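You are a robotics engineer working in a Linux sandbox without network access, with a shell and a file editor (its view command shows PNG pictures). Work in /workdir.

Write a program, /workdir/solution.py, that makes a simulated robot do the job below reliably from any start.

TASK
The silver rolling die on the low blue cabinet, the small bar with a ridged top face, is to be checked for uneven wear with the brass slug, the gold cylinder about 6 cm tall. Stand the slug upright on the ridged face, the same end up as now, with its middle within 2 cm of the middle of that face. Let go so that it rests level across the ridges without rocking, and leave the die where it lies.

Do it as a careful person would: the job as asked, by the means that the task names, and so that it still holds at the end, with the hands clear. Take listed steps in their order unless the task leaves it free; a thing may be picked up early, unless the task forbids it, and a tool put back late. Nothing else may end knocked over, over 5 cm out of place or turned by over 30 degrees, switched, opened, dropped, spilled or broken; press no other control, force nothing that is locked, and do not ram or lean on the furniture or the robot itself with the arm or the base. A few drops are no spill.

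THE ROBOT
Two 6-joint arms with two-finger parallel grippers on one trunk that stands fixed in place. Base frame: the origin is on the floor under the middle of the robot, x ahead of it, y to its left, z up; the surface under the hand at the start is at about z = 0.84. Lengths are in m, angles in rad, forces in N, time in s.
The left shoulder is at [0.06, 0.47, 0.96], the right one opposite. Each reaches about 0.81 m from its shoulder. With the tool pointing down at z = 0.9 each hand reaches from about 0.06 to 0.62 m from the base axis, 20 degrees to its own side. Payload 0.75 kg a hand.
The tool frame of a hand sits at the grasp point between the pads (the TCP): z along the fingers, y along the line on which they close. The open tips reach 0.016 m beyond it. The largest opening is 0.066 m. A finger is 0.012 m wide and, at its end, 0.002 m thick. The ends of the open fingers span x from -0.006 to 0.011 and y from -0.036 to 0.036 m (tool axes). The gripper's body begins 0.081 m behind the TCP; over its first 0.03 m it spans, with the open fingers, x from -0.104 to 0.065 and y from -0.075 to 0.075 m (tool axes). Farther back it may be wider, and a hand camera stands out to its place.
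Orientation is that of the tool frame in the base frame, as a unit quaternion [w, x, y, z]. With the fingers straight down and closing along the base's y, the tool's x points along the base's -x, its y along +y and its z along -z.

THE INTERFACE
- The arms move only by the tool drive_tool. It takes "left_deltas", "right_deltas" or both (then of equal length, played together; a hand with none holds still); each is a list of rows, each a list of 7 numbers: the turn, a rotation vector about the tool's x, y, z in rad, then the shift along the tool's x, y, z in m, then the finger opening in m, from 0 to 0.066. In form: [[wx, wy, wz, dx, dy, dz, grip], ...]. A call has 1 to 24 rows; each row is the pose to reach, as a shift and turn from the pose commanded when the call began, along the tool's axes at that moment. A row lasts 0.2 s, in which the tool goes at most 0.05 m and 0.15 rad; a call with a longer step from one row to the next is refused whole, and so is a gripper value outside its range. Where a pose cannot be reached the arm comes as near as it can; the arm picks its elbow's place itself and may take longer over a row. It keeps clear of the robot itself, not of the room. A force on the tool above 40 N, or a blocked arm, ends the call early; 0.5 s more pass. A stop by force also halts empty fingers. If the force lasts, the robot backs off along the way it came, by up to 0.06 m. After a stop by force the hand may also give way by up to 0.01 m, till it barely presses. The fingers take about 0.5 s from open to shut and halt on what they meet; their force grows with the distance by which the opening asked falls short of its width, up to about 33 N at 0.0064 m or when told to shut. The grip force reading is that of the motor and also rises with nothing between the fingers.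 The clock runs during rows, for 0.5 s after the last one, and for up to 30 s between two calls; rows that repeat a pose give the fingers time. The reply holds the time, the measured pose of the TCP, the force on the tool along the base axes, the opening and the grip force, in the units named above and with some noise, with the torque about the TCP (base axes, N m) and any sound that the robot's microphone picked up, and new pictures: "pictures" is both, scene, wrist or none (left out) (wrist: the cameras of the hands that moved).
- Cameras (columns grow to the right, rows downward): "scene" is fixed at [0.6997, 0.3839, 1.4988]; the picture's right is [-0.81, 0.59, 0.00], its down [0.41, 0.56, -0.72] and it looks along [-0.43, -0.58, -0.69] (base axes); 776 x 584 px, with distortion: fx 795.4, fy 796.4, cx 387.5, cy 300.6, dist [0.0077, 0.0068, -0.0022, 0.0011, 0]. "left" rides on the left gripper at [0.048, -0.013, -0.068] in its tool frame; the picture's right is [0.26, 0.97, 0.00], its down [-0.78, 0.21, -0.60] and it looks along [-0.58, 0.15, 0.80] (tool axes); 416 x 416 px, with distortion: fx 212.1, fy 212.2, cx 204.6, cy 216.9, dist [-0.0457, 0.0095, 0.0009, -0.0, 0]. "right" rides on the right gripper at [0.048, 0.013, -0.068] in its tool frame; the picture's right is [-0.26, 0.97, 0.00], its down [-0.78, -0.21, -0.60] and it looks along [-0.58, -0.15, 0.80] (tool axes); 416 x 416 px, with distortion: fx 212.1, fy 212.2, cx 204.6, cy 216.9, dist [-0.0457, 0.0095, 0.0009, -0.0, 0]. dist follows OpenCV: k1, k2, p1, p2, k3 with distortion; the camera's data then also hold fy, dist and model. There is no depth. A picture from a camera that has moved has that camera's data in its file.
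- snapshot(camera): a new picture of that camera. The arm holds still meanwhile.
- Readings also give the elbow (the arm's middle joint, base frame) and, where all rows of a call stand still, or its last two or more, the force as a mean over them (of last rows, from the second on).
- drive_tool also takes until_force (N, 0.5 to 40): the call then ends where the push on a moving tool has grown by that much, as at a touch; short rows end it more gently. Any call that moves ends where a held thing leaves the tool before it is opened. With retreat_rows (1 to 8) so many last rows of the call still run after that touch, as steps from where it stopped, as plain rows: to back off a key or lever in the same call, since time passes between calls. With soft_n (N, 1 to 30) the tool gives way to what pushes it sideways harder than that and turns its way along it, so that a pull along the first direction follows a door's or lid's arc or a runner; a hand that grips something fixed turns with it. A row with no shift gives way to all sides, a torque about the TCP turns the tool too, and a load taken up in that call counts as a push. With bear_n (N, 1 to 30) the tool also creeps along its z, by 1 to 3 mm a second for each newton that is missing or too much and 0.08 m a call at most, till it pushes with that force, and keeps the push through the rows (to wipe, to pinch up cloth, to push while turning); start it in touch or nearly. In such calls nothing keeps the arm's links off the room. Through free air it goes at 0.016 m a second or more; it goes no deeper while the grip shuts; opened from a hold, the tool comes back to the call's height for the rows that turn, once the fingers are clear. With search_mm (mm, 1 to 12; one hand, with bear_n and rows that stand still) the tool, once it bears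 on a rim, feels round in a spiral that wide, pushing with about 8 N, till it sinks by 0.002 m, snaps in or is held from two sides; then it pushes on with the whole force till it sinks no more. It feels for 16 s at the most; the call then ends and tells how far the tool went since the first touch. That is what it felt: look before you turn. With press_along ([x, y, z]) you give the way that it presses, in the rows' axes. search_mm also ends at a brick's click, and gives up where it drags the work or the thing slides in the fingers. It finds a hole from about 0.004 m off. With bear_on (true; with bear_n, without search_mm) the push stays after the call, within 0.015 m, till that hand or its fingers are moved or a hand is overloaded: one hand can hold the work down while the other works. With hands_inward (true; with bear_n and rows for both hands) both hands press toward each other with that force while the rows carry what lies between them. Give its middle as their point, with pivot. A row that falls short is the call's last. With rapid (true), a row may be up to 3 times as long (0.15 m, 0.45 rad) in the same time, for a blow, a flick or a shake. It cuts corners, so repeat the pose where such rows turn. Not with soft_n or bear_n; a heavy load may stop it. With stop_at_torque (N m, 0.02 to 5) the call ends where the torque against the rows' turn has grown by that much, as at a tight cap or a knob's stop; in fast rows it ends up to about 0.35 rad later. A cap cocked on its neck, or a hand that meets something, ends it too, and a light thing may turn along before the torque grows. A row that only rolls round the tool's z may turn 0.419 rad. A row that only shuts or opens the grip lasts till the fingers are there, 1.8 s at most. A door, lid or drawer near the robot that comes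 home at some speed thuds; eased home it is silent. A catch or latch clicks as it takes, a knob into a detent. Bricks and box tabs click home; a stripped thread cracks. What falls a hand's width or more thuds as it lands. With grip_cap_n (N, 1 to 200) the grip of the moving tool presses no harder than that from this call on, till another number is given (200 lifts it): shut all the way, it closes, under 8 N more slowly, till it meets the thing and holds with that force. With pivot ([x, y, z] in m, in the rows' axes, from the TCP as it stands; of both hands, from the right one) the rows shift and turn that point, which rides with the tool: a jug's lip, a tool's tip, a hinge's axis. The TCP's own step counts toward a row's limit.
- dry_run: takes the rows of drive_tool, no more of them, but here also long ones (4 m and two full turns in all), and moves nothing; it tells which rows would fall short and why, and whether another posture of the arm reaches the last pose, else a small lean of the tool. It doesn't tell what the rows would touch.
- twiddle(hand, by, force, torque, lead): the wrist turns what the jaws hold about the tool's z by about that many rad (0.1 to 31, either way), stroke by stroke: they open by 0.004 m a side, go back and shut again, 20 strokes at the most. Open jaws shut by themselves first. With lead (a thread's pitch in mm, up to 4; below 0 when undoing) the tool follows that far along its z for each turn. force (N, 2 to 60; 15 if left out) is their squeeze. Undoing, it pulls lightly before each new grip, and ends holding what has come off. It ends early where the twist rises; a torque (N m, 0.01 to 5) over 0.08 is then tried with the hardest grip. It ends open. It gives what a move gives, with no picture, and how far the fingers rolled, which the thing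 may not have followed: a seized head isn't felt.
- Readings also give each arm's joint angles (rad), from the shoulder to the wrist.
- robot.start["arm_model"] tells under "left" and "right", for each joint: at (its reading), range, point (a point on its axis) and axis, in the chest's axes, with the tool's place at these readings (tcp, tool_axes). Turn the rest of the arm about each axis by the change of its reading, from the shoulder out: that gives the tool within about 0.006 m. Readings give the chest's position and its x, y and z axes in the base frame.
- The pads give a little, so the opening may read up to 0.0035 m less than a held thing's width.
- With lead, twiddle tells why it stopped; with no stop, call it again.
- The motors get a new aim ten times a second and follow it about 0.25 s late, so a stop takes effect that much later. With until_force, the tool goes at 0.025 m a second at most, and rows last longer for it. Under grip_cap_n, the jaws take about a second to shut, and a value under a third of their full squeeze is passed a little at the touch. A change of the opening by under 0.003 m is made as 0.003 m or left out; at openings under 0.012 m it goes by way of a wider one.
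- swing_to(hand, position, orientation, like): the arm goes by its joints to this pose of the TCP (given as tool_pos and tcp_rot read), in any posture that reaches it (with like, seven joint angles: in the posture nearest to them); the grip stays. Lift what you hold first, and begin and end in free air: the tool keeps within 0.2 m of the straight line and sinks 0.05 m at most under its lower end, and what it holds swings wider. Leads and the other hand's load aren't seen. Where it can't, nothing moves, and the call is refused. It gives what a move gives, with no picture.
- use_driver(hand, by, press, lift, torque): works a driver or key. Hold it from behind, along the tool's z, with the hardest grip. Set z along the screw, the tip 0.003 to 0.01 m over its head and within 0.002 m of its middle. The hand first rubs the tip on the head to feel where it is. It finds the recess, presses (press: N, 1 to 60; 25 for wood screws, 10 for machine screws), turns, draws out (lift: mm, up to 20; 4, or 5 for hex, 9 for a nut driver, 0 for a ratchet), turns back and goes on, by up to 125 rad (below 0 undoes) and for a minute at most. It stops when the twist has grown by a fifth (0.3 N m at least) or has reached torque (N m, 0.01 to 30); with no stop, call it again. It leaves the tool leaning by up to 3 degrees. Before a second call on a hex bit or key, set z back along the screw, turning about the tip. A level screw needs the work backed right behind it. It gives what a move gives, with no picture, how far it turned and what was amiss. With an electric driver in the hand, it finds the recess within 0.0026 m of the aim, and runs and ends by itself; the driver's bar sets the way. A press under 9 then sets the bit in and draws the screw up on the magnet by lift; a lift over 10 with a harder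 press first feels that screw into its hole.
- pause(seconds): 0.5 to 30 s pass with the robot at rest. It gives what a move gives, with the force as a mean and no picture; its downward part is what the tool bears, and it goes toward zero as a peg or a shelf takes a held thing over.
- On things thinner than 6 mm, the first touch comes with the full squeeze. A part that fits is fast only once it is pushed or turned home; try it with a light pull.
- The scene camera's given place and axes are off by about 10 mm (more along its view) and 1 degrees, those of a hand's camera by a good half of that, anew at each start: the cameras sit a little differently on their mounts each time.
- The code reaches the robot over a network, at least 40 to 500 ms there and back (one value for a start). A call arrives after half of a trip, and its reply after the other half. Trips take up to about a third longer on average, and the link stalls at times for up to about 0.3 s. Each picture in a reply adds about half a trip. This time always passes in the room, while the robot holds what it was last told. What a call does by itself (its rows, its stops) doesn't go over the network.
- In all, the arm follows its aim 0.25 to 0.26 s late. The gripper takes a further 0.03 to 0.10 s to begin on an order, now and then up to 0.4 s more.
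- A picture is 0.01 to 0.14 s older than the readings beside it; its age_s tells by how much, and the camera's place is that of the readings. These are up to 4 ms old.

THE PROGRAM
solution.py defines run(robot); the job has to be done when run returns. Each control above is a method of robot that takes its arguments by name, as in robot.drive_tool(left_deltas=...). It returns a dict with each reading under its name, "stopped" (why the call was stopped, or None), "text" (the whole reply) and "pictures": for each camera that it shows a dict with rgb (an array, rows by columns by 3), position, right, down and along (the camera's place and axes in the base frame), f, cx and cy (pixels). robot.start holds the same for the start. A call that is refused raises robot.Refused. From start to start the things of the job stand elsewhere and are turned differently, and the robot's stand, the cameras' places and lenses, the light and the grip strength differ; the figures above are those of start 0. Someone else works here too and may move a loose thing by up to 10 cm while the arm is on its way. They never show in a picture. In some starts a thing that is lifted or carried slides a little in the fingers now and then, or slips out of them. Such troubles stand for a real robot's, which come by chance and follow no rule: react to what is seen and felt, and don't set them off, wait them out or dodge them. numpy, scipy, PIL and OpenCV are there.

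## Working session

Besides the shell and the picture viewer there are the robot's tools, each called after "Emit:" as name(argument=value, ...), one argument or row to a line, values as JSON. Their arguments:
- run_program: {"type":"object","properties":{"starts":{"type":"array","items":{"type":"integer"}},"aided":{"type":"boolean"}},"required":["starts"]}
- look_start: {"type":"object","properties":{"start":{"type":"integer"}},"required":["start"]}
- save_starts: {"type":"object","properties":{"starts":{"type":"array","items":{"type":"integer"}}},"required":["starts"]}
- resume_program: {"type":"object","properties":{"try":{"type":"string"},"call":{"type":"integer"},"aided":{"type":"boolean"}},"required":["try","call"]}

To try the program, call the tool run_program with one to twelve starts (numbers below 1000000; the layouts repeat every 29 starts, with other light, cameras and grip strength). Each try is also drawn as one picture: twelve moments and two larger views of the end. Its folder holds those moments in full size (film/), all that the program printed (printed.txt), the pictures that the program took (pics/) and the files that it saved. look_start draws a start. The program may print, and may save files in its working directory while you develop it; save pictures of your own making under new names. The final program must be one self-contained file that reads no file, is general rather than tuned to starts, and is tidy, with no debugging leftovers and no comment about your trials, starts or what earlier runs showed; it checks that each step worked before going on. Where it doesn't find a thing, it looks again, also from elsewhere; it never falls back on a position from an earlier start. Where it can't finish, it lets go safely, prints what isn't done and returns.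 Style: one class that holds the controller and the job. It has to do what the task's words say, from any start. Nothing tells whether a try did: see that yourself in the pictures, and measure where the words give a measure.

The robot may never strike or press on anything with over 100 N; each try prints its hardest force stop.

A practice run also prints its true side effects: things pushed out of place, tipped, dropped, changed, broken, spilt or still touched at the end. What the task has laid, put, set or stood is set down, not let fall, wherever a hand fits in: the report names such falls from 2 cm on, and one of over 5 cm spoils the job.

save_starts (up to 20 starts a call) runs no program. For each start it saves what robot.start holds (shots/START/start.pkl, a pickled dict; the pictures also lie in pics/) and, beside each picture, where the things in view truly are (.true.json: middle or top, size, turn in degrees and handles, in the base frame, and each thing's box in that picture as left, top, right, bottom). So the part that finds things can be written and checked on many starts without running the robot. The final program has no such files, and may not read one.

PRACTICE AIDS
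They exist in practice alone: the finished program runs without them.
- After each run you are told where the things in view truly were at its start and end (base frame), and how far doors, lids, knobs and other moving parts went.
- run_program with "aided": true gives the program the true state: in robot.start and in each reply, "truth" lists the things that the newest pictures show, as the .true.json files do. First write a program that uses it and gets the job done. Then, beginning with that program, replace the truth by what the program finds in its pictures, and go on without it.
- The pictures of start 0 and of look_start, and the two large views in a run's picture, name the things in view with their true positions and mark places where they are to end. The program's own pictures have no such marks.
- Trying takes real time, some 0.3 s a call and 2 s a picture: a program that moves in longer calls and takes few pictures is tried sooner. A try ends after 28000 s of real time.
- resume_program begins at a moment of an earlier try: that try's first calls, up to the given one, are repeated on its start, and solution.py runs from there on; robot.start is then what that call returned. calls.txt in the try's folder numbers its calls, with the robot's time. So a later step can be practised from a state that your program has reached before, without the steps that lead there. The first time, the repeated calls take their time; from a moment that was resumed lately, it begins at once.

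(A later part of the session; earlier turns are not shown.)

View /workdir/dev/ov0.png

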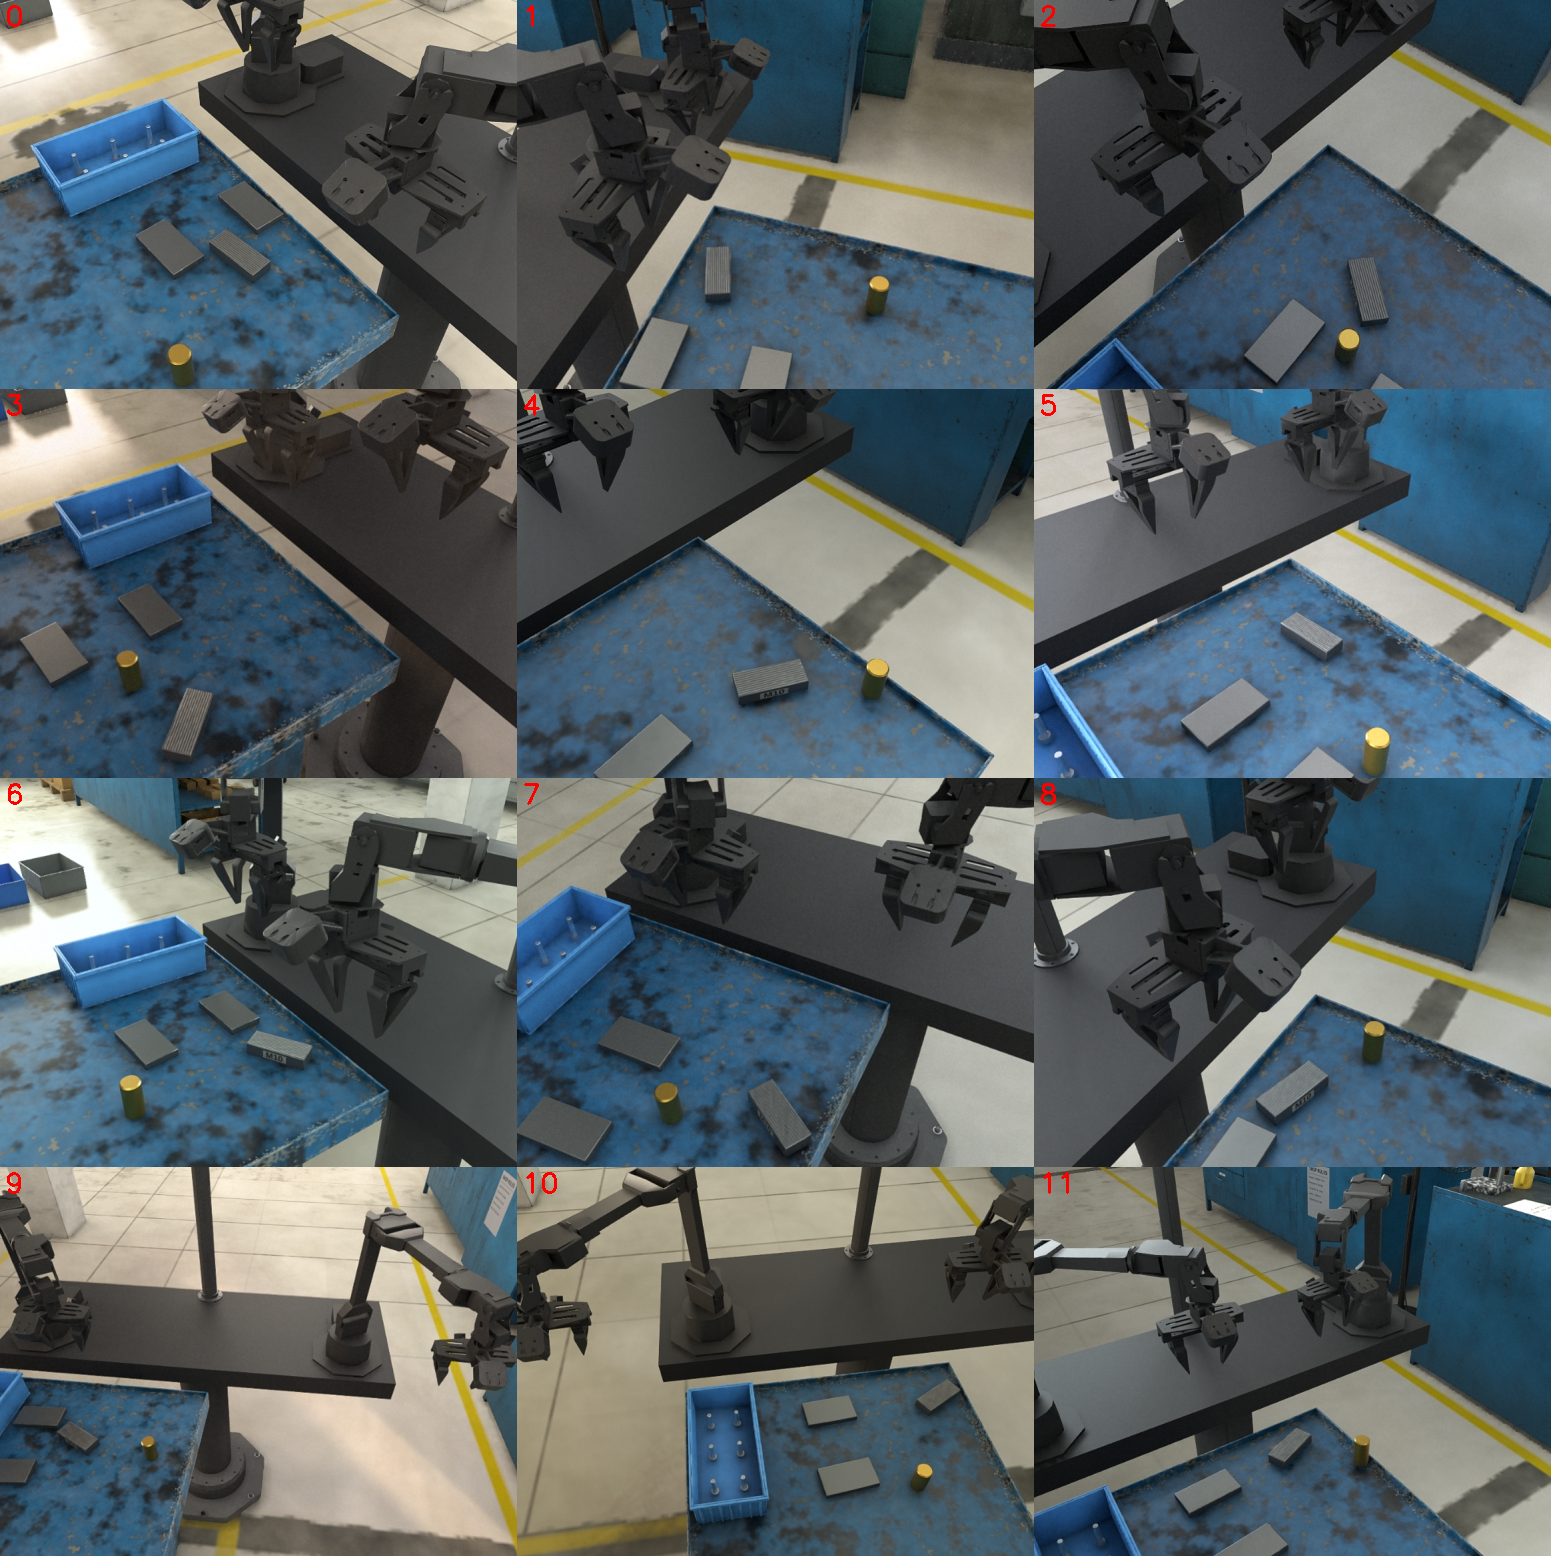

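View /workdir/dev/ov12.png

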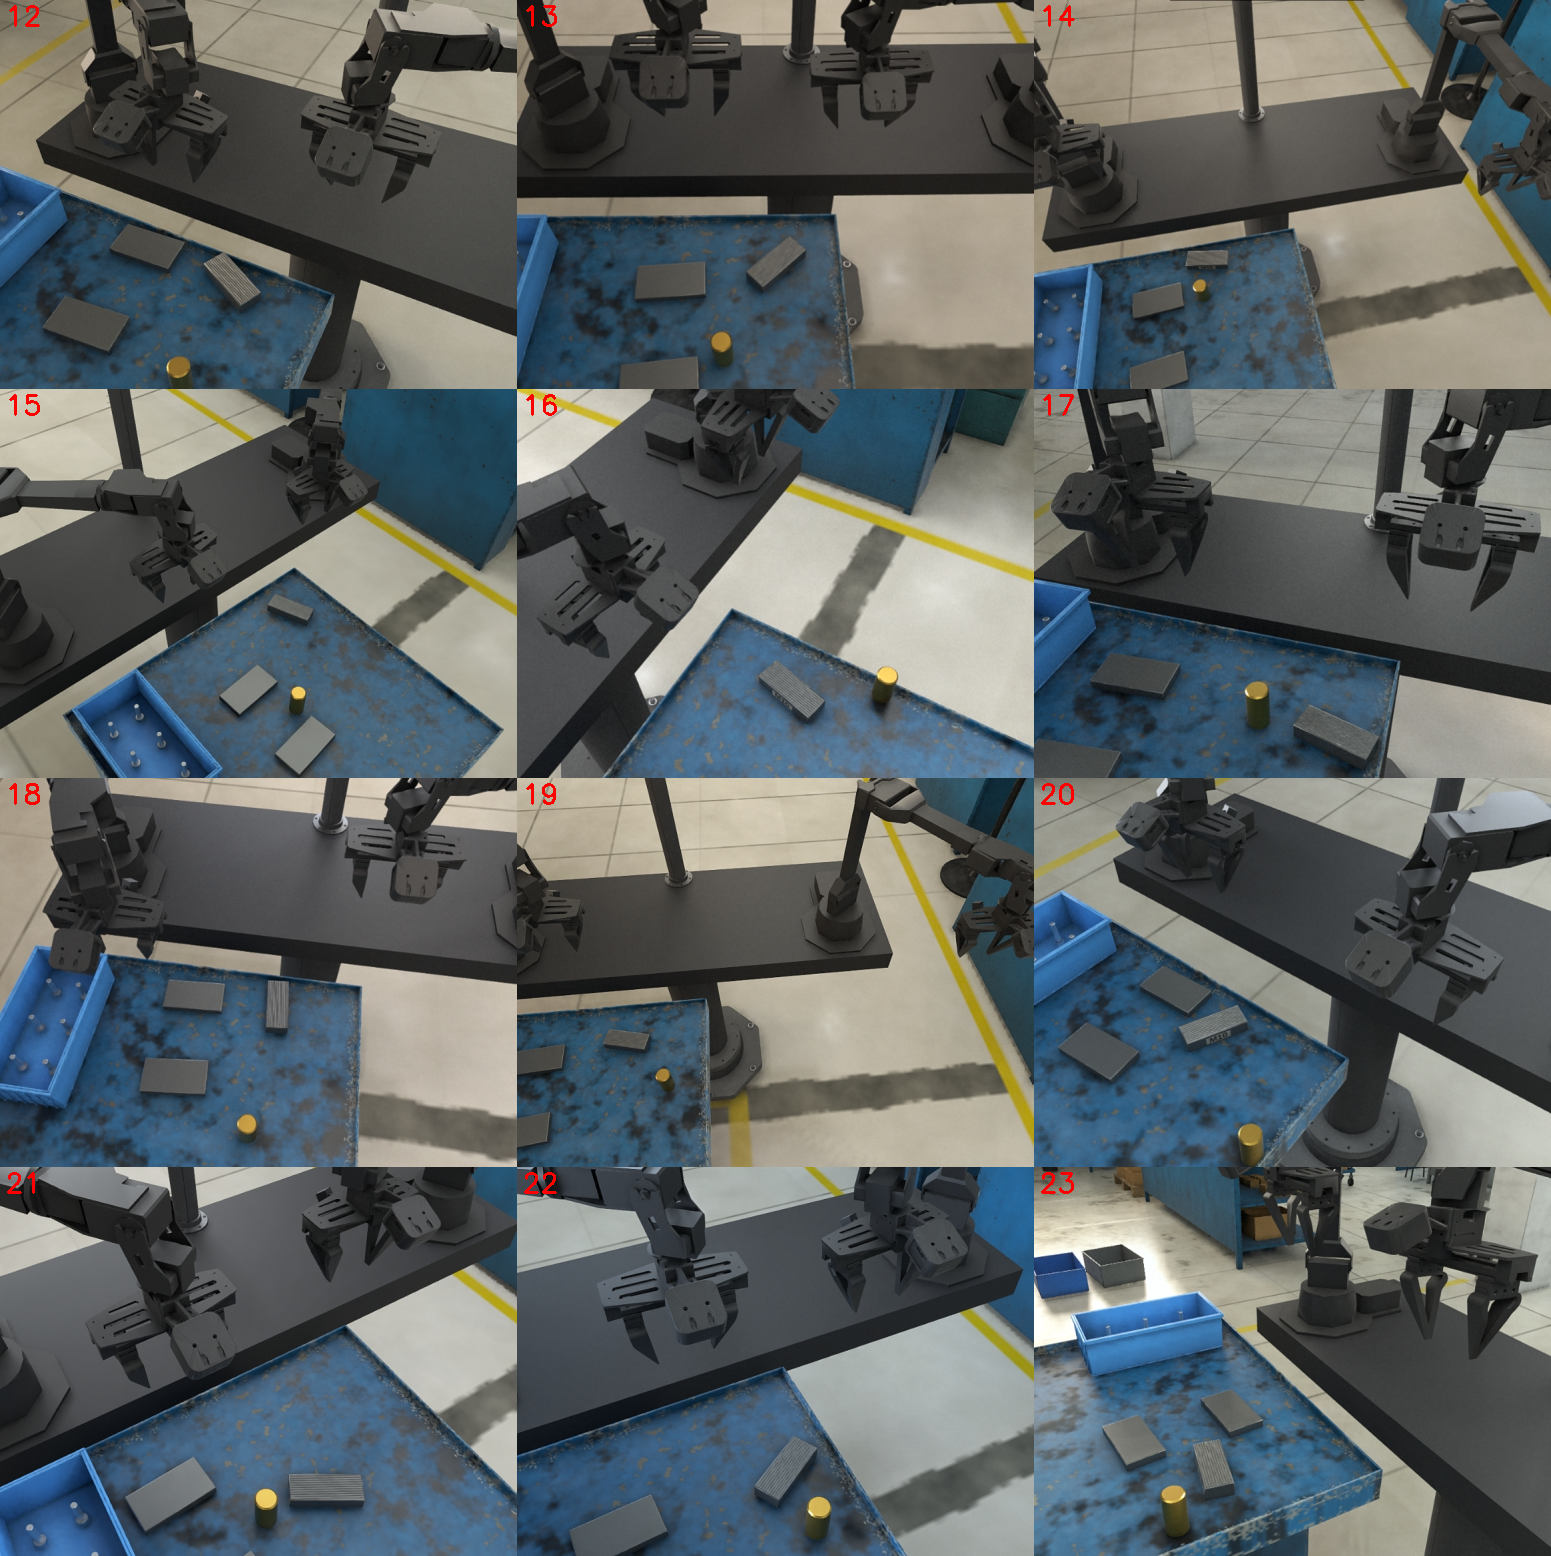

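View /workdir/dev/ov24.png

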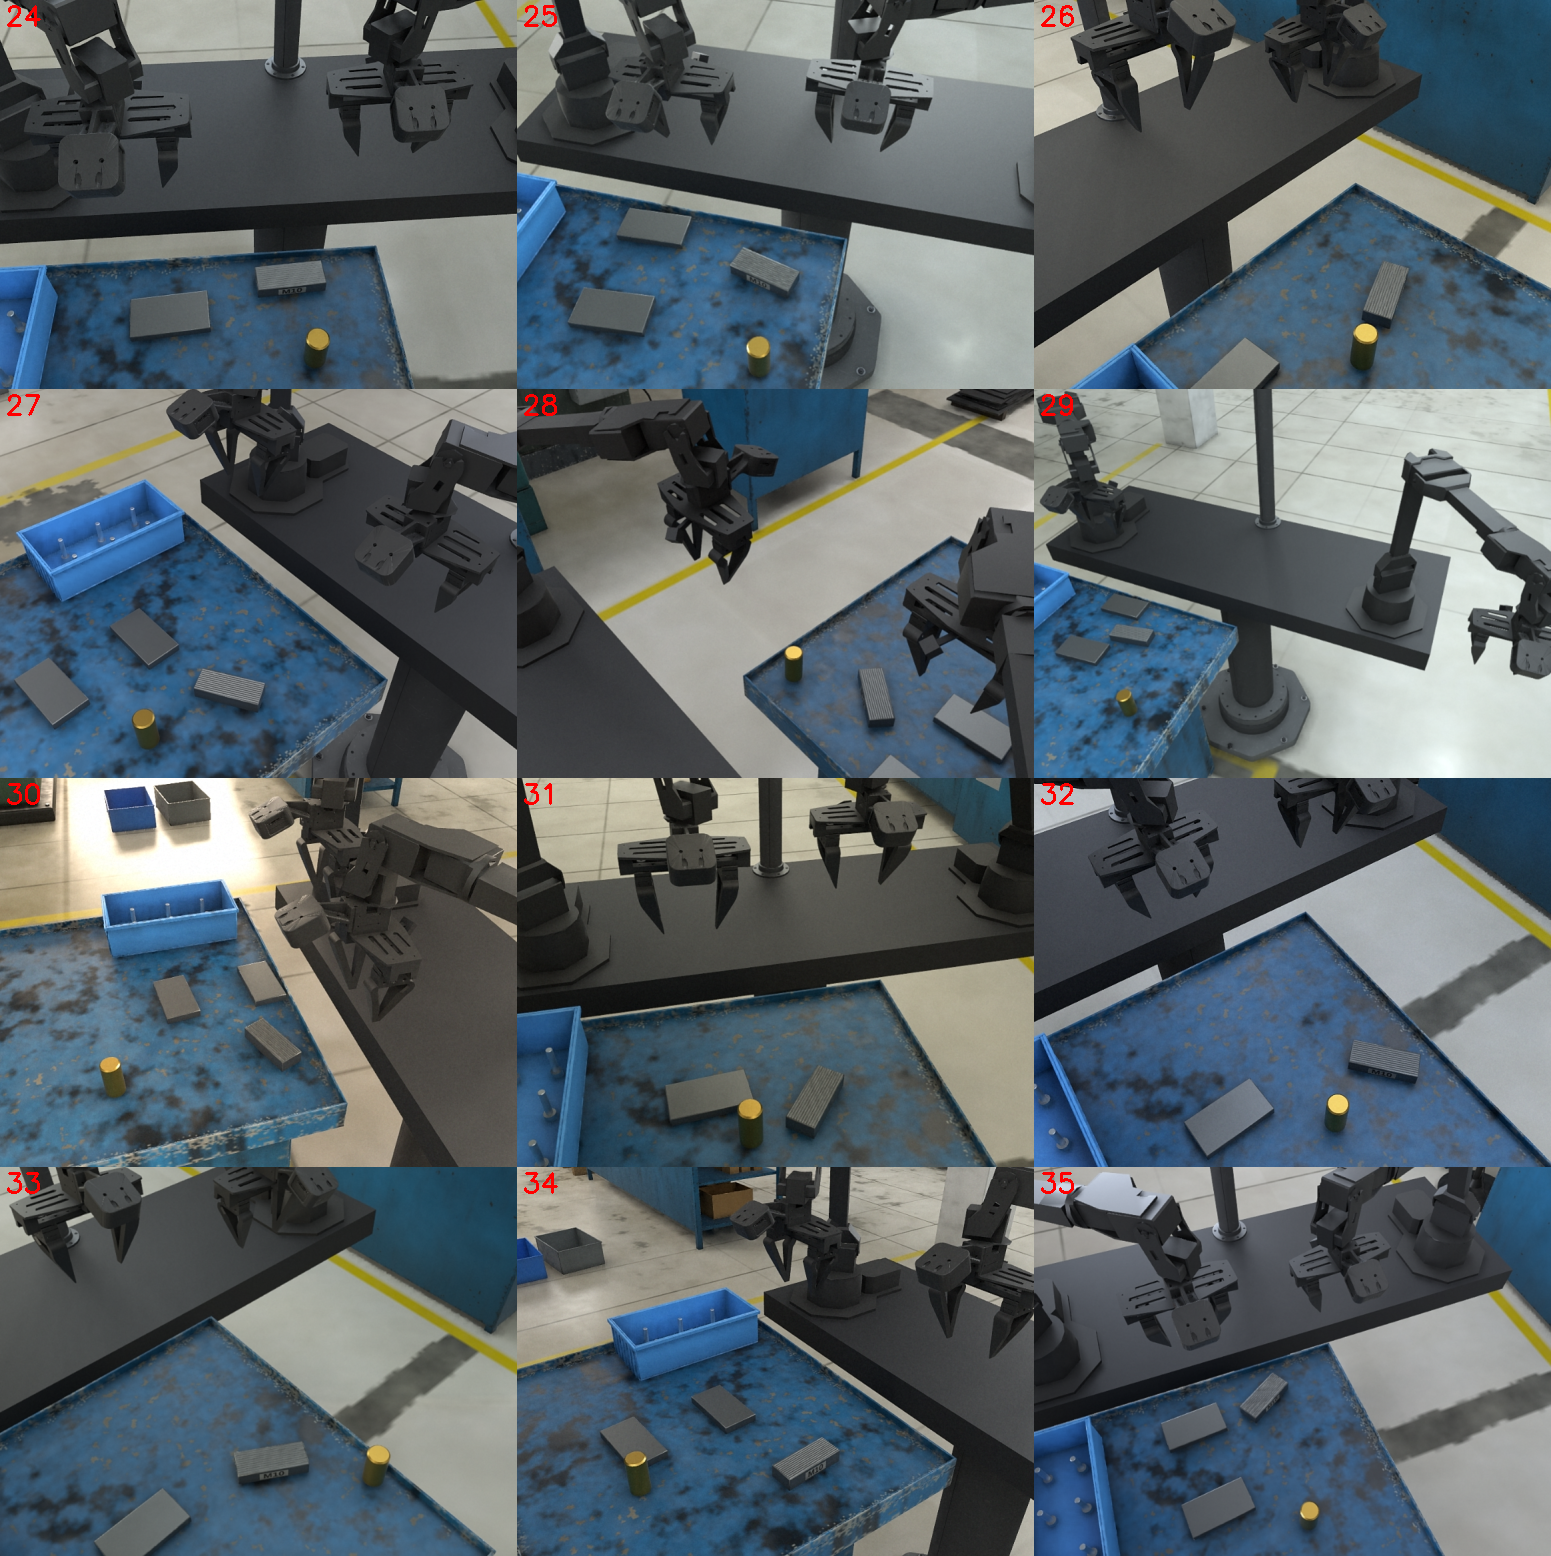

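```bash
cd /workdir; cat > dev/crops.py <<'E'
import pickle, json, numpy as np, cv2
rows=[]
for name in ['brass slug','rolling die']:
  ims=[]
  for s in [0,2,4,6,9,14,17,23,29,30,34,38]:
    im=cv2.imread(f'shots/{s}/pics/000_scene.png')
    im=cv2.copyMakeBorder(im,100,100,100,100,cv2.BORDER_CONSTANT)
    t=[t for t in json.load(open(f'shots/{s}/pics/000_scene.true.json'))['things'] if t['name']==name][0]
    b=t['box']; cx=(b[0]+b[2])//2+100; cy=(b[1]+b[3])//2+100
    c=cv2.resize(im[cy-62:cy+62,cx-62:cx+62],(248,248),interpolation=cv2.INTER_CUBIC)
    cv2.putText(c,str(s),(5,25),0,0.7,(0,0,255),2); ims.append(c)
  rows+= [np.hstack(ims[:6]),np.hstack(ims[6:])]
cv2.imwrite('dev/c.png',np.vstack(rows))
for s in range(29):
    th={t['name']:t for t in json.load(open(f'shots/{s}/pics/000_scene.true.json'))['things']}
    a=np.array(th['brass slug']['centre'][:2]); b=np.array(th['rolling die']['centre'][:2])
    print(s, *[f"{n}: {np.linalg.norm(a-sh):.3f} {np.linalg.norm(b-sh):.3f}" for n,sh in (('L',(0.06,0.47)),('R',(0.06,-0.47)))], f'sep {np.linalg.norm(a-b):.3f}')
E
python3 dev/crops.py
```

```text
0 L: 0.679 0.659 R: 0.723 0.513 sep 0.214
1 L: 0.749 0.607 R: 0.696 0.504 sep 0.255
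2 L: 0.811 0.718 R: 0.564 0.590 sep 0.098
3 L: 0.779 0.682 R: 0.707 0.755 sep 0.117
4 L: 0.714 0.694 R: 0.789 0.646 sep 0.142
5 L: 0.875 0.652 R: 0.719 0.601 sep 0.242
6 L: 0.749 0.607 R: 0.626 0.463 sep 0.246
7 L: 0.803 0.663 R: 0.583 0.619 sep 0.145
8 L: 0.535 0.600 R: 0.652 0.516 sep 0.138
9 L: 0.645 0.780 R: 0.635 0.493 sep 0.189
10 L: 0.760 0.550 R: 0.638 0.588 sep 0.224
11 L: 0.608 0.615 R: 0.705 0.562 sep 0.144
12 L: 0.686 0.600 R: 0.615 0.486 sep 0.179
13 L: 0.780 0.629 R: 0.575 0.516 sep 0.171
14 L: 0.768 0.714 R: 0.445 0.390 sep 0.090
15 L: 0.783 0.537 R: 0.611 0.597 sep 0.250
16 L: 0.615 0.569 R: 0.774 0.648 sep 0.137
17 L: 0.636 0.553 R: 0.512 0.597 sep 0.103
18 L: 0.766 0.611 R: 0.652 0.498 sep 0.236
19 L: 0.644 0.654 R: 0.646 0.495 sep 0.152
20 L: 0.592 0.641 R: 0.755 0.537 sep 0.219
21 L: 0.794 0.726 R: 0.472 0.534 sep 0.089
22 L: 0.678 0.623 R: 0.616 0.555 sep 0.090
23 L: 0.698 0.701 R: 0.687 0.581 sep 0.107
24 L: 0.636 0.588 R: 0.589 0.500 sep 0.121
25 L: 0.656 0.589 R: 0.662 0.546 sep 0.147
26 L: 0.781 0.677 R: 0.601 0.637 sep 0.111
27 L: 0.807 0.711 R: 0.658 0.557 sep 0.136
28 L: 0.523 0.662 R: 0.589 0.526 sep 0.140
```

View /workdir/dev/c.png

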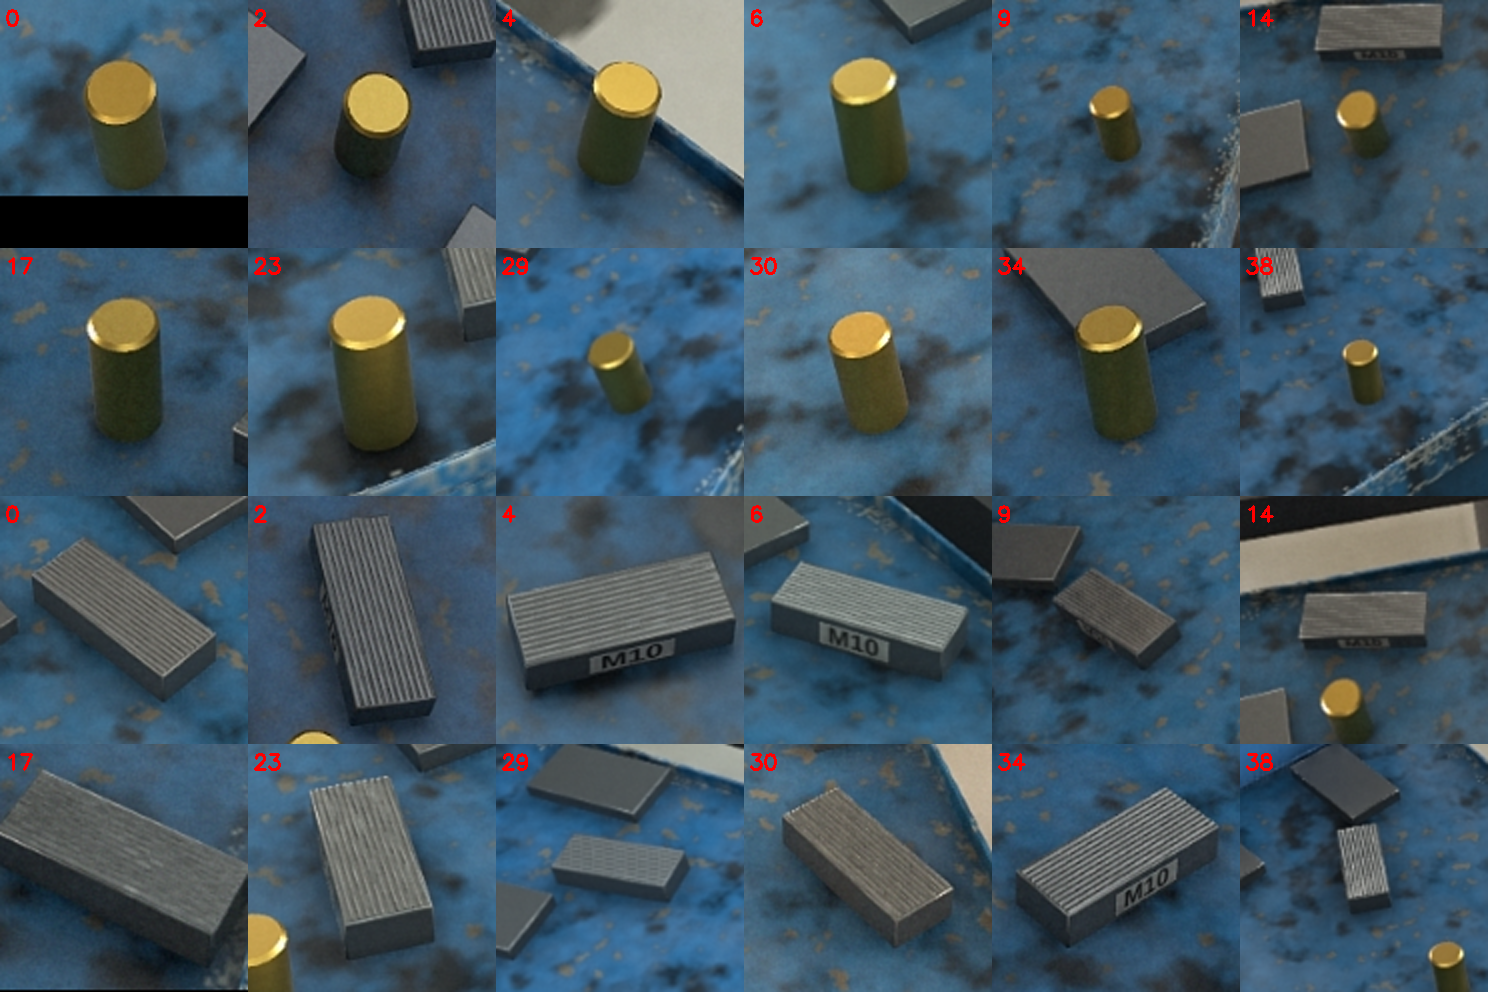

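```bash
cd /workdir; cat > solution.py <<'E'
import pickle, numpy as np
from scipy.spatial.transform import Rotation as Rot

def rot(q): return Rot.from_quat([q[1],q[2],q[3],q[0]]).as_matrix()
SH={'left':np.array([0.06,0.47]),'right':np.array([0.06,-0.47])}
def frame(yaw,tilt):
    return (Rot.from_euler('z',yaw)*Rot.from_euler('y',np.pi-tilt)).as_matrix()
class C:
    def __init__(s,robot):
        s.r=robot; s.last=robot.start; s.log=[('start',robot.start)]; s.grip={'left':.066,'right':.066}
    def pose(s,h): return np.array(s.last[h+'_tool_pos']),rot(s.last[h+'_tcp_rot'])
    def move(s,h,p,R,tag,step=0.03,pics='none',hold=1,**kw):
        p0,R0=s.pose(h)
        d=R0.T@(p-p0); w=Rot.from_matrix(R0.T@R).as_rotvec()
        n=int(max(1,np.ceil(np.linalg.norm(d)/step),np.ceil(np.linalg.norm(w)/0.12)))
        rows=[[*(w*k/n),*(d*k/n),s.grip[h]] for k in range(1,n+1)]
        rows=(rows+[rows[-1]]*hold)[:24]
        s.last=s.r.drive_tool(**{h+'_deltas':[[float(x) for x in r] for r in rows]},pictures=pics,**kw)
        s.log.append((tag,s.last))
        p1,R1=s.pose(h)
        print(tag,'err mm',np.round((p1-p)*1e3,1),'deg',np.round(np.degrees(Rot.from_matrix(R1@R.T).as_rotvec()),1),'F',s.last[h+'_contact_force'],'w',s.last[h+'_width'],s.last[h+'_grip_force'],s.last['stopped'],s.last['time_s'])
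        for t in s.last.get('truth',[]) if pics!='none' else []:
            if isinstance(t,dict) and t['name'] in('brass slug',): print('    ',t)
def run(robot):
    c=C(robot)
    T=robot.start['truth']; print(type(T),T if not isinstance(T,list) else T[:2])
    if isinstance(T,dict): T=T['things']
    th={t['name']:t for t in T}
    a=np.array(th['brass slug']['centre']); b=np.array(th['rolling die']['centre'])
    h=min(SH,key=lambda h:max(np.linalg.norm(a[:2]-SH[h]),np.linalg.norm(b[:2]-SH[h])))
    o='left' if h=='right' else 'right'
    sg=1 if o=='left' else -1
    p,R=c.pose(o)
    if abs(p[1])<0.35: c.move(o,np.array([0.33,sg*0.45,1.1]),R,'park',step=0.045)
    tilt=np.radians(45)
    ya=np.arctan2(*(a[:2]-SH[h])[::-1]); yb=np.arctan2(*(b[:2]-SH[h])[::-1])
    ua=np.array([np.cos(ya),np.sin(ya),0]); ub=np.array([np.cos(yb),np.sin(yb),0]); up=np.array([0,0,1.])
    Ra,Rb=frame(ya,tilt),frame(yb,tilt)
    g=np.array([a[0],a[1],0.885])
    try:
        c.move(h,g-0.12*ua+0.12*up,Ra,'high',pics='both')
        print(c.last['text'])
        c.move(h,g-0.06*ua+0.05*up,Ra,'near',pics='both')
        c.move(h,g-0.04*ua+0.02*up,Ra,'near2',pics='both')
        c.move(h,g,Ra,'at',step=0.015)
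        c.move(h,g,Ra,'at2',pics='both')
        c.grip[h]=0.0
        c.move(h,*c.pose(h),'shut',pics='both',hold=3)
        c.move(h,g+0.045*up,Ra,'lift',pics='both',step=0.015)
        c.move(h,g+0.045*up,Ra,'lift2')
        t=np.array([b[0],b[1],0.885+0.022])
        c.move(h,t+0.03*up-0.05*ub,Rb,'before',pics='both')
        c.move(h,t+0.02*up,Rb,'over')
        c.move(h,t+0.02*up,Rb,'over2',pics='both')
        for k in range(8):
            p,R=c.pose(h)
            c.move(h,p-0.004*up,R,f'down{k}',hold=2,pics='wrist')
        c.grip[h]=0.066
        c.move(h,*c.pose(h),'open',pics='both',hold=3)
        p,R=c.pose(h)
        c.move(h,p-0.06*ub+0.06*up,R,'back',pics='both')
    finally:
        pickle.dump(c.log,open('log.pkl','wb'))
E
```

```text
(no output)
```

Emit:
run_program(
  starts=[0],
  aided=true,
)

```text
start 0: the program ran to its end; ended at 32 s after 22 calls; force stops 0; side effects: none; picture: runs/003_start0/film.png
truly, at the start (base frame, m): brass slug middle [0.58, 0.033, 0.87], turned 121.0 degrees; rolling die middle [0.406, -0.091, 0.851], turned -80.0 degrees; steel plate middle [0.326, -0.175, 0.847], turned -86.0 degrees; steel plate middle [0.487, -0.173, 0.847], turned -84.0 degrees; M10 screw blank middle [0.385, -0.377, 0.868], turned -90.0 degrees; M10 screw blank middle [0.46, -0.377, 0.868], turned -90.0 degrees; M10 screw blank middle [0.385, -0.433, 0.868], turned -90.0 degrees; parts bin middle [0.46, -0.405, 0.877], turned -90.0 degrees; M10 screw blank middle [0.46, -0.433, 0.868], turned -90.0 degrees; M10 screw blank middle [0.535, -0.377, 0.868], turned -90.0 degrees; M10 screw blank middle [0.535, -0.433, 0.868], turned -90.0 degrees
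truly, at the end (base frame, m): brass slug middle [0.412, -0.097, 0.892], turned 102.0 degrees; rolling die middle [0.406, -0.091, 0.851], turned -80.0 degrees; steel plate middle [0.326, -0.175, 0.847], turned -86.0 degrees; steel plate middle [0.487, -0.173, 0.847], turned -84.0 degrees; M10 screw blank middle [0.385, -0.433, 0.868], turned -90.0 degrees; M10 screw blank middle [0.385, -0.377, 0.868], turned -90.0 degrees; M10 screw blank middle [0.46, -0.433, 0.868], turned -90.0 degrees; parts bin middle [0.46, -0.405, 0.877], turned -90.0 degrees; M10 screw blank middle [0.46, -0.377, 0.868], turned -90.0 degrees; M10 screw blank middle [0.535, -0.433, 0.868], turned -90.0 degrees; M10 screw blank middle [0.535, -0.377, 0.868], turned -90.0 degrees; roller cabinet dies drawer middle [0.468, -0.253, 0.69], slid to 0.0 (shut 0.0, open 0.36)
truly, parts that move: roller cabinet dies drawer slides from 0 (shut) to 360 (open) mm: 0 at the start, 0 to 0 on the way, 0 at the end; roller cabinet keys drawer slides from 0 (shut) to 360 (open) mm: 0 at the start, 0 to 0 on the way, 0 at the end
[0.409, -0.086, 0.907], 'size': [0.03, 0.029, 0.06], 'yaw': 102.0, 'tilt': 6, 'foot_top_z': [0.875, 0.939]}
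down0 err mm [ 0.6 -0.3 -1. ] deg [0.2 0.2 0.2] F [-12.0, 18.0, -2.2] w 0.0288 32.9 None 20.2
     {'name': 'brass slug', 'centre': [0.409, -0.087, 0.902], 'size': [0.03, 0.029, 0.06], 'yaw': 102.0, 'tilt': 6, 'foot_top_z': [0.87, 0.933]}
down1 err mm [ 1.1 -1.   1.1] deg [0. 0. 0.] F [-11.2, 17.8, -1.6] w 0.0288 32.5 None 21.4
     {'name': 'brass slug', 'centre': [0.41, -0.087, 0.899], 'size': [0.03, 0.029, 0.06], 'yaw': 102.0, 'tilt': 6, 'foot_top_z': [0.867, 0.931]}
down2 err mm [ 0.5 -1.   3.2] deg [-0.2 -0.2 -0. ] F [-6.0, 9.3, 0.3] w 0.0288 32.9 None 22.6
     {'name': 'brass slug', 'centre': [0.411, -0.089, 0.898], 'size': [0.03, 0.029, 0.06], 'yaw': 102.0, 'tilt': 6, 'foot_top_z': [0.866, 0.93]}
down3 err mm [ 0.5 -0.7 -0.2] deg [-0.1 -0.   0. ] F [-3.8, 5.9, 0.7] w 0.0288 33.5 None 23.8
     {'name': 'brass slug', 'centre': [0.412, -0.089, 0.894], 'size': [0.03, 0.029, 0.06], 'yaw': 102.0, 'tilt': 6, 'foot_top_z': [0.862, 0.926]}
down4 err mm [ 0.8 -1.2  3.9] deg [-0.4 -0.2 -0.1] F [-8.0, 12.7, 1.2] w 0.0288 33.4 None 25.0
     {'name': 'brass slug', 'centre': [0.412, -0.091, 0.893], 'size': [0.03, 0.029, 0.06], 'yaw': 102.0, 'tilt': 6, 'foot_top_z': [0.861, 0.925]}
down5 err mm [ 0.4 -0.7  3.9] deg [-0.2 -0.3  0. ] F [-0.4, 3.5, 5.5] w 0.0288 33.2 None 26.2
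     {'name': 'brass slug', 'centre': [0.413, -0.091, 0.893], 'size': [0.03, 0.029, 0.06], 'yaw': 102.0, 'tilt': 6, 'foot_top_z': [0.861, 0.925]}
down6 err mm [ 0.5 -0.9  3.7] deg [-0.6 -0.3 -0. ] F [4.4, -6.0, 7.6] w 0.0288 33.0 None 27.4
     {'name': 'brass slug', 'centre': [0.414, -0.092, 0.893], 'size': [0.03, 0.029, 0.06], 'yaw': 102.0, 'tilt': 6, 'foot_top_z': [0.861, 0.925]}
down7 err mm [ 0.3 -0.5  3.9] deg [-0.2 -0.2 -0. ] F [2.9, -3.3, 8.6] w 0.0288 33.1 None 28.6
     {'name': 'brass slug', 'centre': [0.414, -0.092, 0.893], 'size': [0.03, 0.029, 0.06], 'yaw': 102.0, 'tilt': 5, 'foot_top_z': [0.861, 0.925]}
open err mm [-0.5  0.7 -7.5] deg [0.6 0.3 0. ] F [0.1, 2.0, 3.2] w 0.0657 0.0 None 30.2
     {'name': 'brass slug', 'centre': [0.412, -0.097, 0.892], 'size': [0.03, 0.029, 0.06], 'yaw': 102.0, 'tilt': 0, 'foot_top_z': [0.862, 0.922]}
back err mm [  0.4  -0.1 -18.8] deg [ 1.4  0.9 -0. ] F [8.4, -15.4, -4.0] w 0.0657 0.1 None 31.6
     {'name': 'brass slug', 'centre': [0.412, -0.097, 0.892], 'size': [0.03, 0.029, 0.06], 'yaw': 102.0, 'tilt': 0, 'foot_top_z': [0.862, 0.922]}
```

```bash
cd /workdir; ls runs/003_start0 runs/003_start0/*/; head -c 9000 runs/003_start0/printed.txt; cat runs/003_start0/calls.txt | head -5
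```

```text
runs/003_start0:
calls.txt
film
film.png
log.pkl
pics
printed.txt
solution.py

runs/003_start0/film/:
00_0s.png
01_5s.png
02_6s.png
03_7s.png
04_10s.png
05_12s.png
06_17s.png
07_19s.png
08_25s.png
09_30s.png
10_32s.png
11_32s.png

runs/003_start0/pics/:
000_left.json
000_left.png
000_right.json
000_right.png
000_scene.json
000_scene.png
002_left.json
002_left.png
002_scene.json
002_scene.png
003_left.json
003_left.png
003_scene.json
003_scene.png
004_left.json
004_left.png
004_scene.json
004_scene.png
006_left.json
006_left.png
006_scene.json
006_scene.png
007_left.json
007_left.png
007_scene.json
007_scene.png
008_left.json
008_left.png
008_scene.json
008_scene.png
010_left.json
010_left.png
010_scene.json
010_scene.png
012_left.json
012_left.png
012_scene.json
012_scene.png
013_left.json
013_left.png
014_left.json
014_left.png
015_left.json
015_left.png
016_left.json
016_left.png
017_left.json
017_left.png
019_left.json
019_left.png
020_left.json
020_left.png
021_left.json
021_left.png
022_left.json
022_left.png
022_scene.json
022_scene.png
023_left.json
023_left.png
023_scene.json
023_scene.png
<class 'list'> [{'name': 'brass slug', 'centre': [0.58, 0.033, 0.87], 'size': [0.03, 0.029, 0.06], 'yaw': 121.0, 'tilt': 0, 'foot_top_z': [0.84, 0.9]}, {'name': 'rolling die', 'centre': [0.406, -0.091, 0.851], 'size': [0.1, 0.04, 0.022], 'yaw': -80.0, 'tilt': 0, 'foot_top_z': [0.84, 0.862]}]
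park err mm [5.  0.5 0. ] deg [ 0.5  0.8 -0.1] F [12.8, 2.1, 8.4] w 0.0659 0.0 None 2.0
high err mm [ 1.  -1.2  7.5] deg [-0.4 -0.1  0.3] F [1.5, -2.2, 5.6] w 0.0659 0.1 None 4.5
     {'name': 'brass slug', 'centre': [0.58, 0.033, 0.87], 'size': [0.03, 0.029, 0.06], 'yaw': 121.0, 'tilt': 0, 'foot_top_z': [0.84, 0.9]}
time_s: 4.5
left_tool_pos: [0.4891, 0.109, 1.0125]
left_tcp_rot: [0.362, 0.313, 0.868, -0.133]
left_contact_force: [1.5, -2.2, 5.6]
left_ft_torque: [0.37, 0.29, 0.03]
left_width: 0.0659
left_grip_force: 0.1
left_joint angles: [0.7, 0.244, 0.0, 1.609, -0.002, 0.497, 0.009]
left_elbow: [0.16, 0.386, 1.2372]
right_tool_pos: [0.3347, -0.4497, 1.0999]
right_tcp_rot: [-0.011, 0.001, 1.0, 0.0]
right_contact_force: [10.3, 1.4, 4.5]
right_ft_torque: [-0.09, 0.18, -0.04]
right_width: 0.0659
right_grip_force: 0.0
right_joint angles: [0.072, -0.255, 0.0, 1.71, 0.002, 1.71, 0.072]
right_elbow: [0.0419, -0.4712, 1.2651]
left joints allow a turn about the tool's z of: [2.967, -2.967]
chest position: [0.0001, 0.0001, 0.9602]
chest axes: [[1.0, 0.0, 0.0], [0.0, 1.0, 0.0], [0.0, 0.0, 1.0]]
near err mm [-5.   3.1 -6.4] deg [ 0.2  0.6 -0.3] F [-12.6, 9.0, 1.8] w 0.0659 0.2 None 6.2
     {'name': 'brass slug', 'centre': [0.58, 0.033, 0.87], 'size': [0.03, 0.029, 0.06], 'yaw': 121.0, 'tilt': 0, 'foot_top_z': [0.84, 0.9]}
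near2 err mm [ 0.8 -1.4 -1. ] deg [-0.1  0.2 -0.3] F [-13.6, 10.8, 1.7] w 0.0659 0.0 None 7.4
     {'name': 'brass slug', 'centre': [0.58, 0.033, 0.87], 'size': [0.03, 0.029, 0.06], 'yaw': 121.0, 'tilt': 0, 'foot_top_z': [0.84, 0.9]}
at err mm [2.5 1.1 1.8] deg [ 0.2 -0.5  0.2] F [-16.5, 15.1, 0.6] w 0.0659 0.0 None 8.9
at2 err mm [ 1.7 -0.1  1.4] deg [ 0.2 -0.3  0.3] F [-1.6, 1.4, 3.1] w 0.0659 0.0 None 9.8
     {'name': 'brass slug', 'centre': [0.58, 0.033, 0.87], 'size': [0.03, 0.029, 0.06], 'yaw': 121.0, 'tilt': 0, 'foot_top_z': [0.84, 0.9]}
shut err mm [-1.5 -1.3 -0.2] deg [-0.2  0.2  0. ] F [-1.2, -0.5, 2.6] w 0.0292 32.9 None 11.7
     {'name': 'brass slug', 'centre': [0.583, 0.038, 0.87], 'size': [0.03, 0.029, 0.06], 'yaw': 123.0, 'tilt': 1, 'foot_top_z': [0.84, 0.9]}
lift err mm [ -5.4   2.4 -40.3] deg [ 2.   2.9 -0.4] F [-2.1, 0.0, -12.1] w 0.0292 32.9 None 13.1
     {'name': 'brass slug', 'centre': [0.576, 0.041, 0.874], 'size': [0.03, 0.029, 0.06], 'yaw': 123.0, 'tilt': 3, 'foot_top_z': [0.843, 0.904]}
lift2 err mm [ 0.3  0.7 -2.4] deg [0.3 0.1 0.1] F [1.5, -1.9, -11.2] w 0.029 32.7 None 14.4
before err mm [ 4.4 -0.6  4.6] deg [ 0.4 -1.8  0.5] F [11.6, -18.9, -6.1] w 0.0288 32.8 None 16.7
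     {'name': 'brass slug', 'centre': [0.388, -0.045, 0.922], 'size': [0.03, 0.029, 0.06], 'yaw': 103.0, 'tilt': 5, 'foot_top_z': [0.89, 0.953]}
over err mm [-3.6  2.4 25. ] deg [-1.7 -1.3 -0.4] F [-11.8, 17.5, -4.8] w 0.0288 33.2 None 18.0
over2 err mm [-0.3  1.  -0.7] deg [-0.2  0.1 -0.2] F [-12.9, 18.6, -3.5] w 0.0288 33.4 None 18.9
     {'name': 'brass slug', 'centre': [0.409, -0.086, 0.907], 'size': [0.03, 0.029, 0.06], 'yaw': 102.0, 'tilt': 6, 'foot_top_z': [0.875, 0.939]}
down0 err mm [ 0.6 -0.3 -1. ] deg [0.2 0.2 0.2] F [-12.0, 18.0, -2.2] w 0.0288 32.9 None 20.2
     {'name': 'brass slug', 'centre': [0.409, -0.087, 0.902], 'size': [0.03, 0.029, 0.06], 'yaw': 102.0, 'tilt': 6, 'foot_top_z': [0.87, 0.933]}
down1 err mm [ 1.1 -1.   1.1] deg [0. 0. 0.] F [-11.2, 17.8, -1.6] w 0.0288 32.5 None 21.4
     {'name': 'brass slug', 'centre': [0.41, -0.087, 0.899], 'size': [0.03, 0.029, 0.06], 'yaw': 102.0, 'tilt': 6, 'foot_top_z': [0.867, 0.931]}
down2 err mm [ 0.5 -1.   3.2] deg [-0.2 -0.2 -0. ] F [-6.0, 9.3, 0.3] w 0.0288 32.9 None 22.6
     {'name': 'brass slug', 'centre': [0.411, -0.089, 0.898], 'size': [0.03, 0.029, 0.06], 'yaw': 102.0, 'tilt': 6, 'foot_top_z': [0.866, 0.93]}
down3 err mm [ 0.5 -0.7 -0.2] deg [-0.1 -0.   0. ] F [-3.8, 5.9, 0.7] w 0.0288 33.5 None 23.8
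     {'name': 'brass slug', 'centre': [0.412, -0.089, 0.894], 'size': [0.03, 0.029, 0.06], 'yaw': 102.0, 'tilt': 6, 'foot_top_z': [0.862, 0.926]}
down4 err mm [ 0.8 -1.2  3.9] deg [-0.4 -0.2 -0.1] F [-8.0, 12.7, 1.2] w 0.0288 33.4 None 25.0
     {'name': 'brass slug', 'centre': [0.412, -0.091, 0.893], 'size': [0.03, 0.029, 0.06], 'yaw': 102.0, 'tilt': 6, 'foot_top_z': [0.861, 0.925]}
down5 err mm [ 0.4 -0.7  3.9] deg [-0.2 -0.3  0. ] F [-0.4, 3.5, 5.5] w 0.0288 33.2 None 26.2
     {'name': 'brass slug', 'centre': [0.413, -0.091, 0.893], 'size': [0.03, 0.029, 0.06], 'yaw': 102.0, 'tilt': 6, 'foot_top_z': [0.861, 0.925]}
down6 err mm [ 0.5 -0.9  3.7] deg [-0.6 -0.3 -0. ] F [4.4, -6.0, 7.6] w 0.0288 33.0 None 27.4
     {'name': 'brass slug', 'centre': [0.414, -0.092, 0.893], 'size': [0.03, 0.029, 0.06], 'yaw': 102.0, 'tilt': 6, 'foot_top_z': [0.861, 0.925]}
down7 err mm [ 0.3 -0.5  3.9] deg [-0.2 -0.2 -0. ] F [2.9, -3.3, 8.6] w 0.0288 33.1 None 28.6
     {'name': 'brass slug', 'centre': [0.414, -0.092, 0.893], 'size': [0.03, 0.029, 0.06], 'yaw': 102.0, 'tilt': 5, 'foot_top_z': [0.861, 0.925]}
open err mm [-0.5  0.7 -7.5] deg [0.6 0.3 0. ] F [0.1, 2.0, 3.2] w 0.0657 0.0 None 30.2
     {'name': 'brass slug', 'centre': [0.412, -0.097, 0.892], 'size': [0.03, 0.029, 0.06], 'yaw': 102.0, 'tilt': 0, 'foot_top_z': [0.862, 0.922]}
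back err mm [  0.4  -0.1 -18.8] deg [ 1.4  0.9 -0. ] F [8.4, -15.4, -4.0] w 0.0657 0.1 None 31.6
     {'name': 'brass slug', 'centre': [0.412, -0.097, 0.892], 'size': [0.03, 0.029, 0.06], 'yaw': 102.0, 'tilt': 0, 'foot_top_z': [0.862, 0.922]}
1 2.0 s drive_tool
2 4.5 s drive_tool
3 6.2 s drive_tool
4 7.4 s drive_tool
5 8.9 s drive_tool
```

View /workdir/runs/003_start0/film.png

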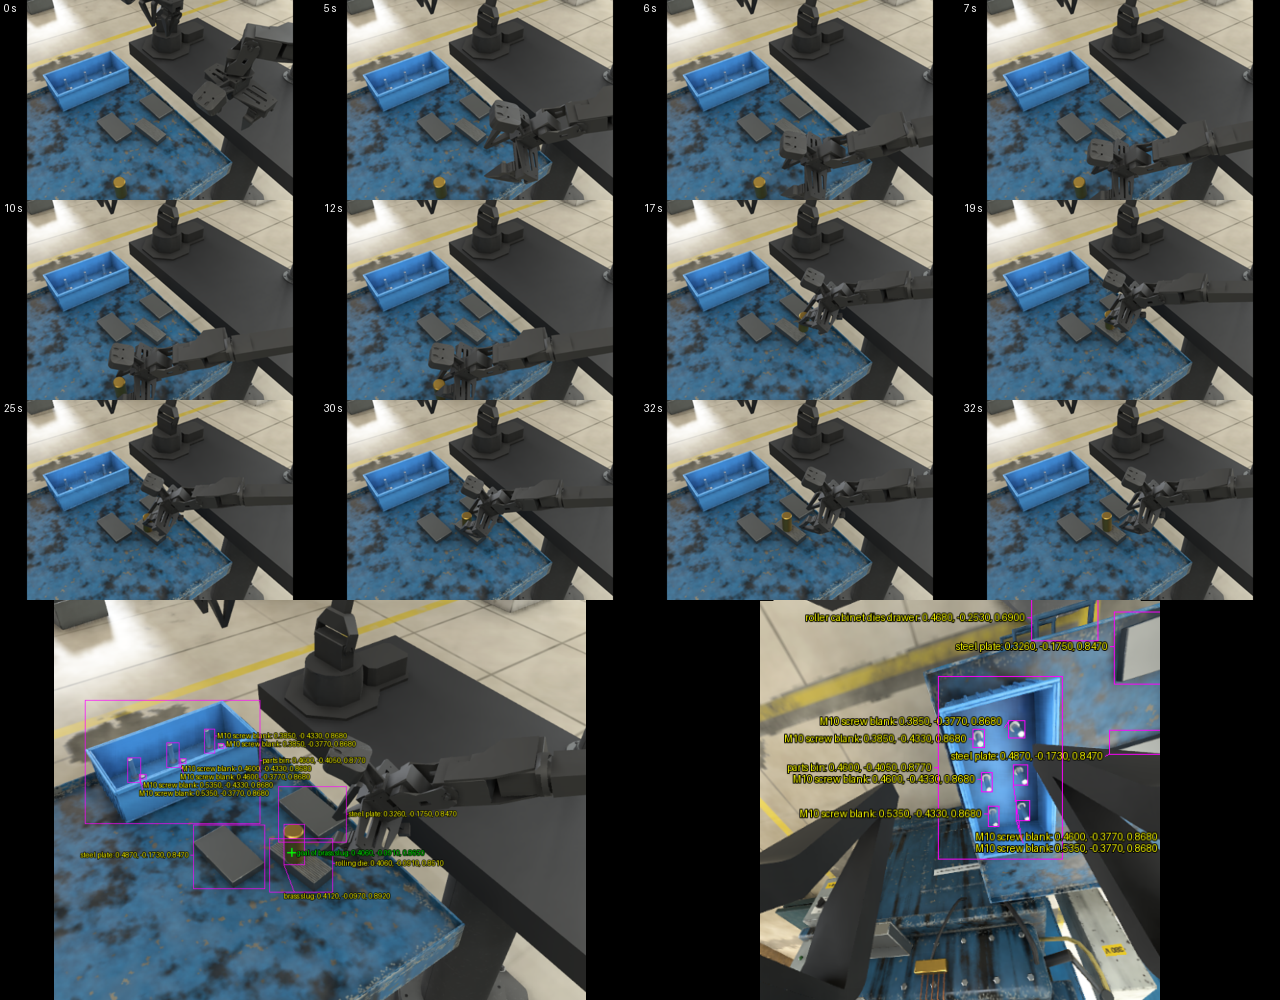

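```bash
cd /workdir; cat > dev/sheet.py <<'E'
import sys, glob, cv2, numpy as np, os
d=sys.argv[1]; pat=sys.argv[2]; cols=int(sys.argv[3]) if len(sys.argv)>3 else 4
fs=sorted(f for p in pat.split(',') for f in glob.glob(f'{d}/pics/{p}.png'))
ims=[]
for f in fs:
    im=cv2.imread(f)
    if 'scene' not in f: im=im[::-1,::-1].copy()
    else: im=cv2.resize(im,(553,416),interpolation=cv2.INTER_AREA)
    cv2.putText(im,os.path.basename(f)[:-4],(5,20),0,0.6,(0,0,255),2); ims.append(im)
while len(ims)%cols: ims.append(np.zeros_like(ims[0]))
cv2.imwrite('dev/s.png',np.vstack([np.hstack(ims[i:i+cols]) for i in range(0,len(ims),cols)]))
E
python3 dev/sheet.py runs/003_start0 '00[2-9]_left,01[0-26]_left,02[1-3]_left'
```

```text
(no output)
```

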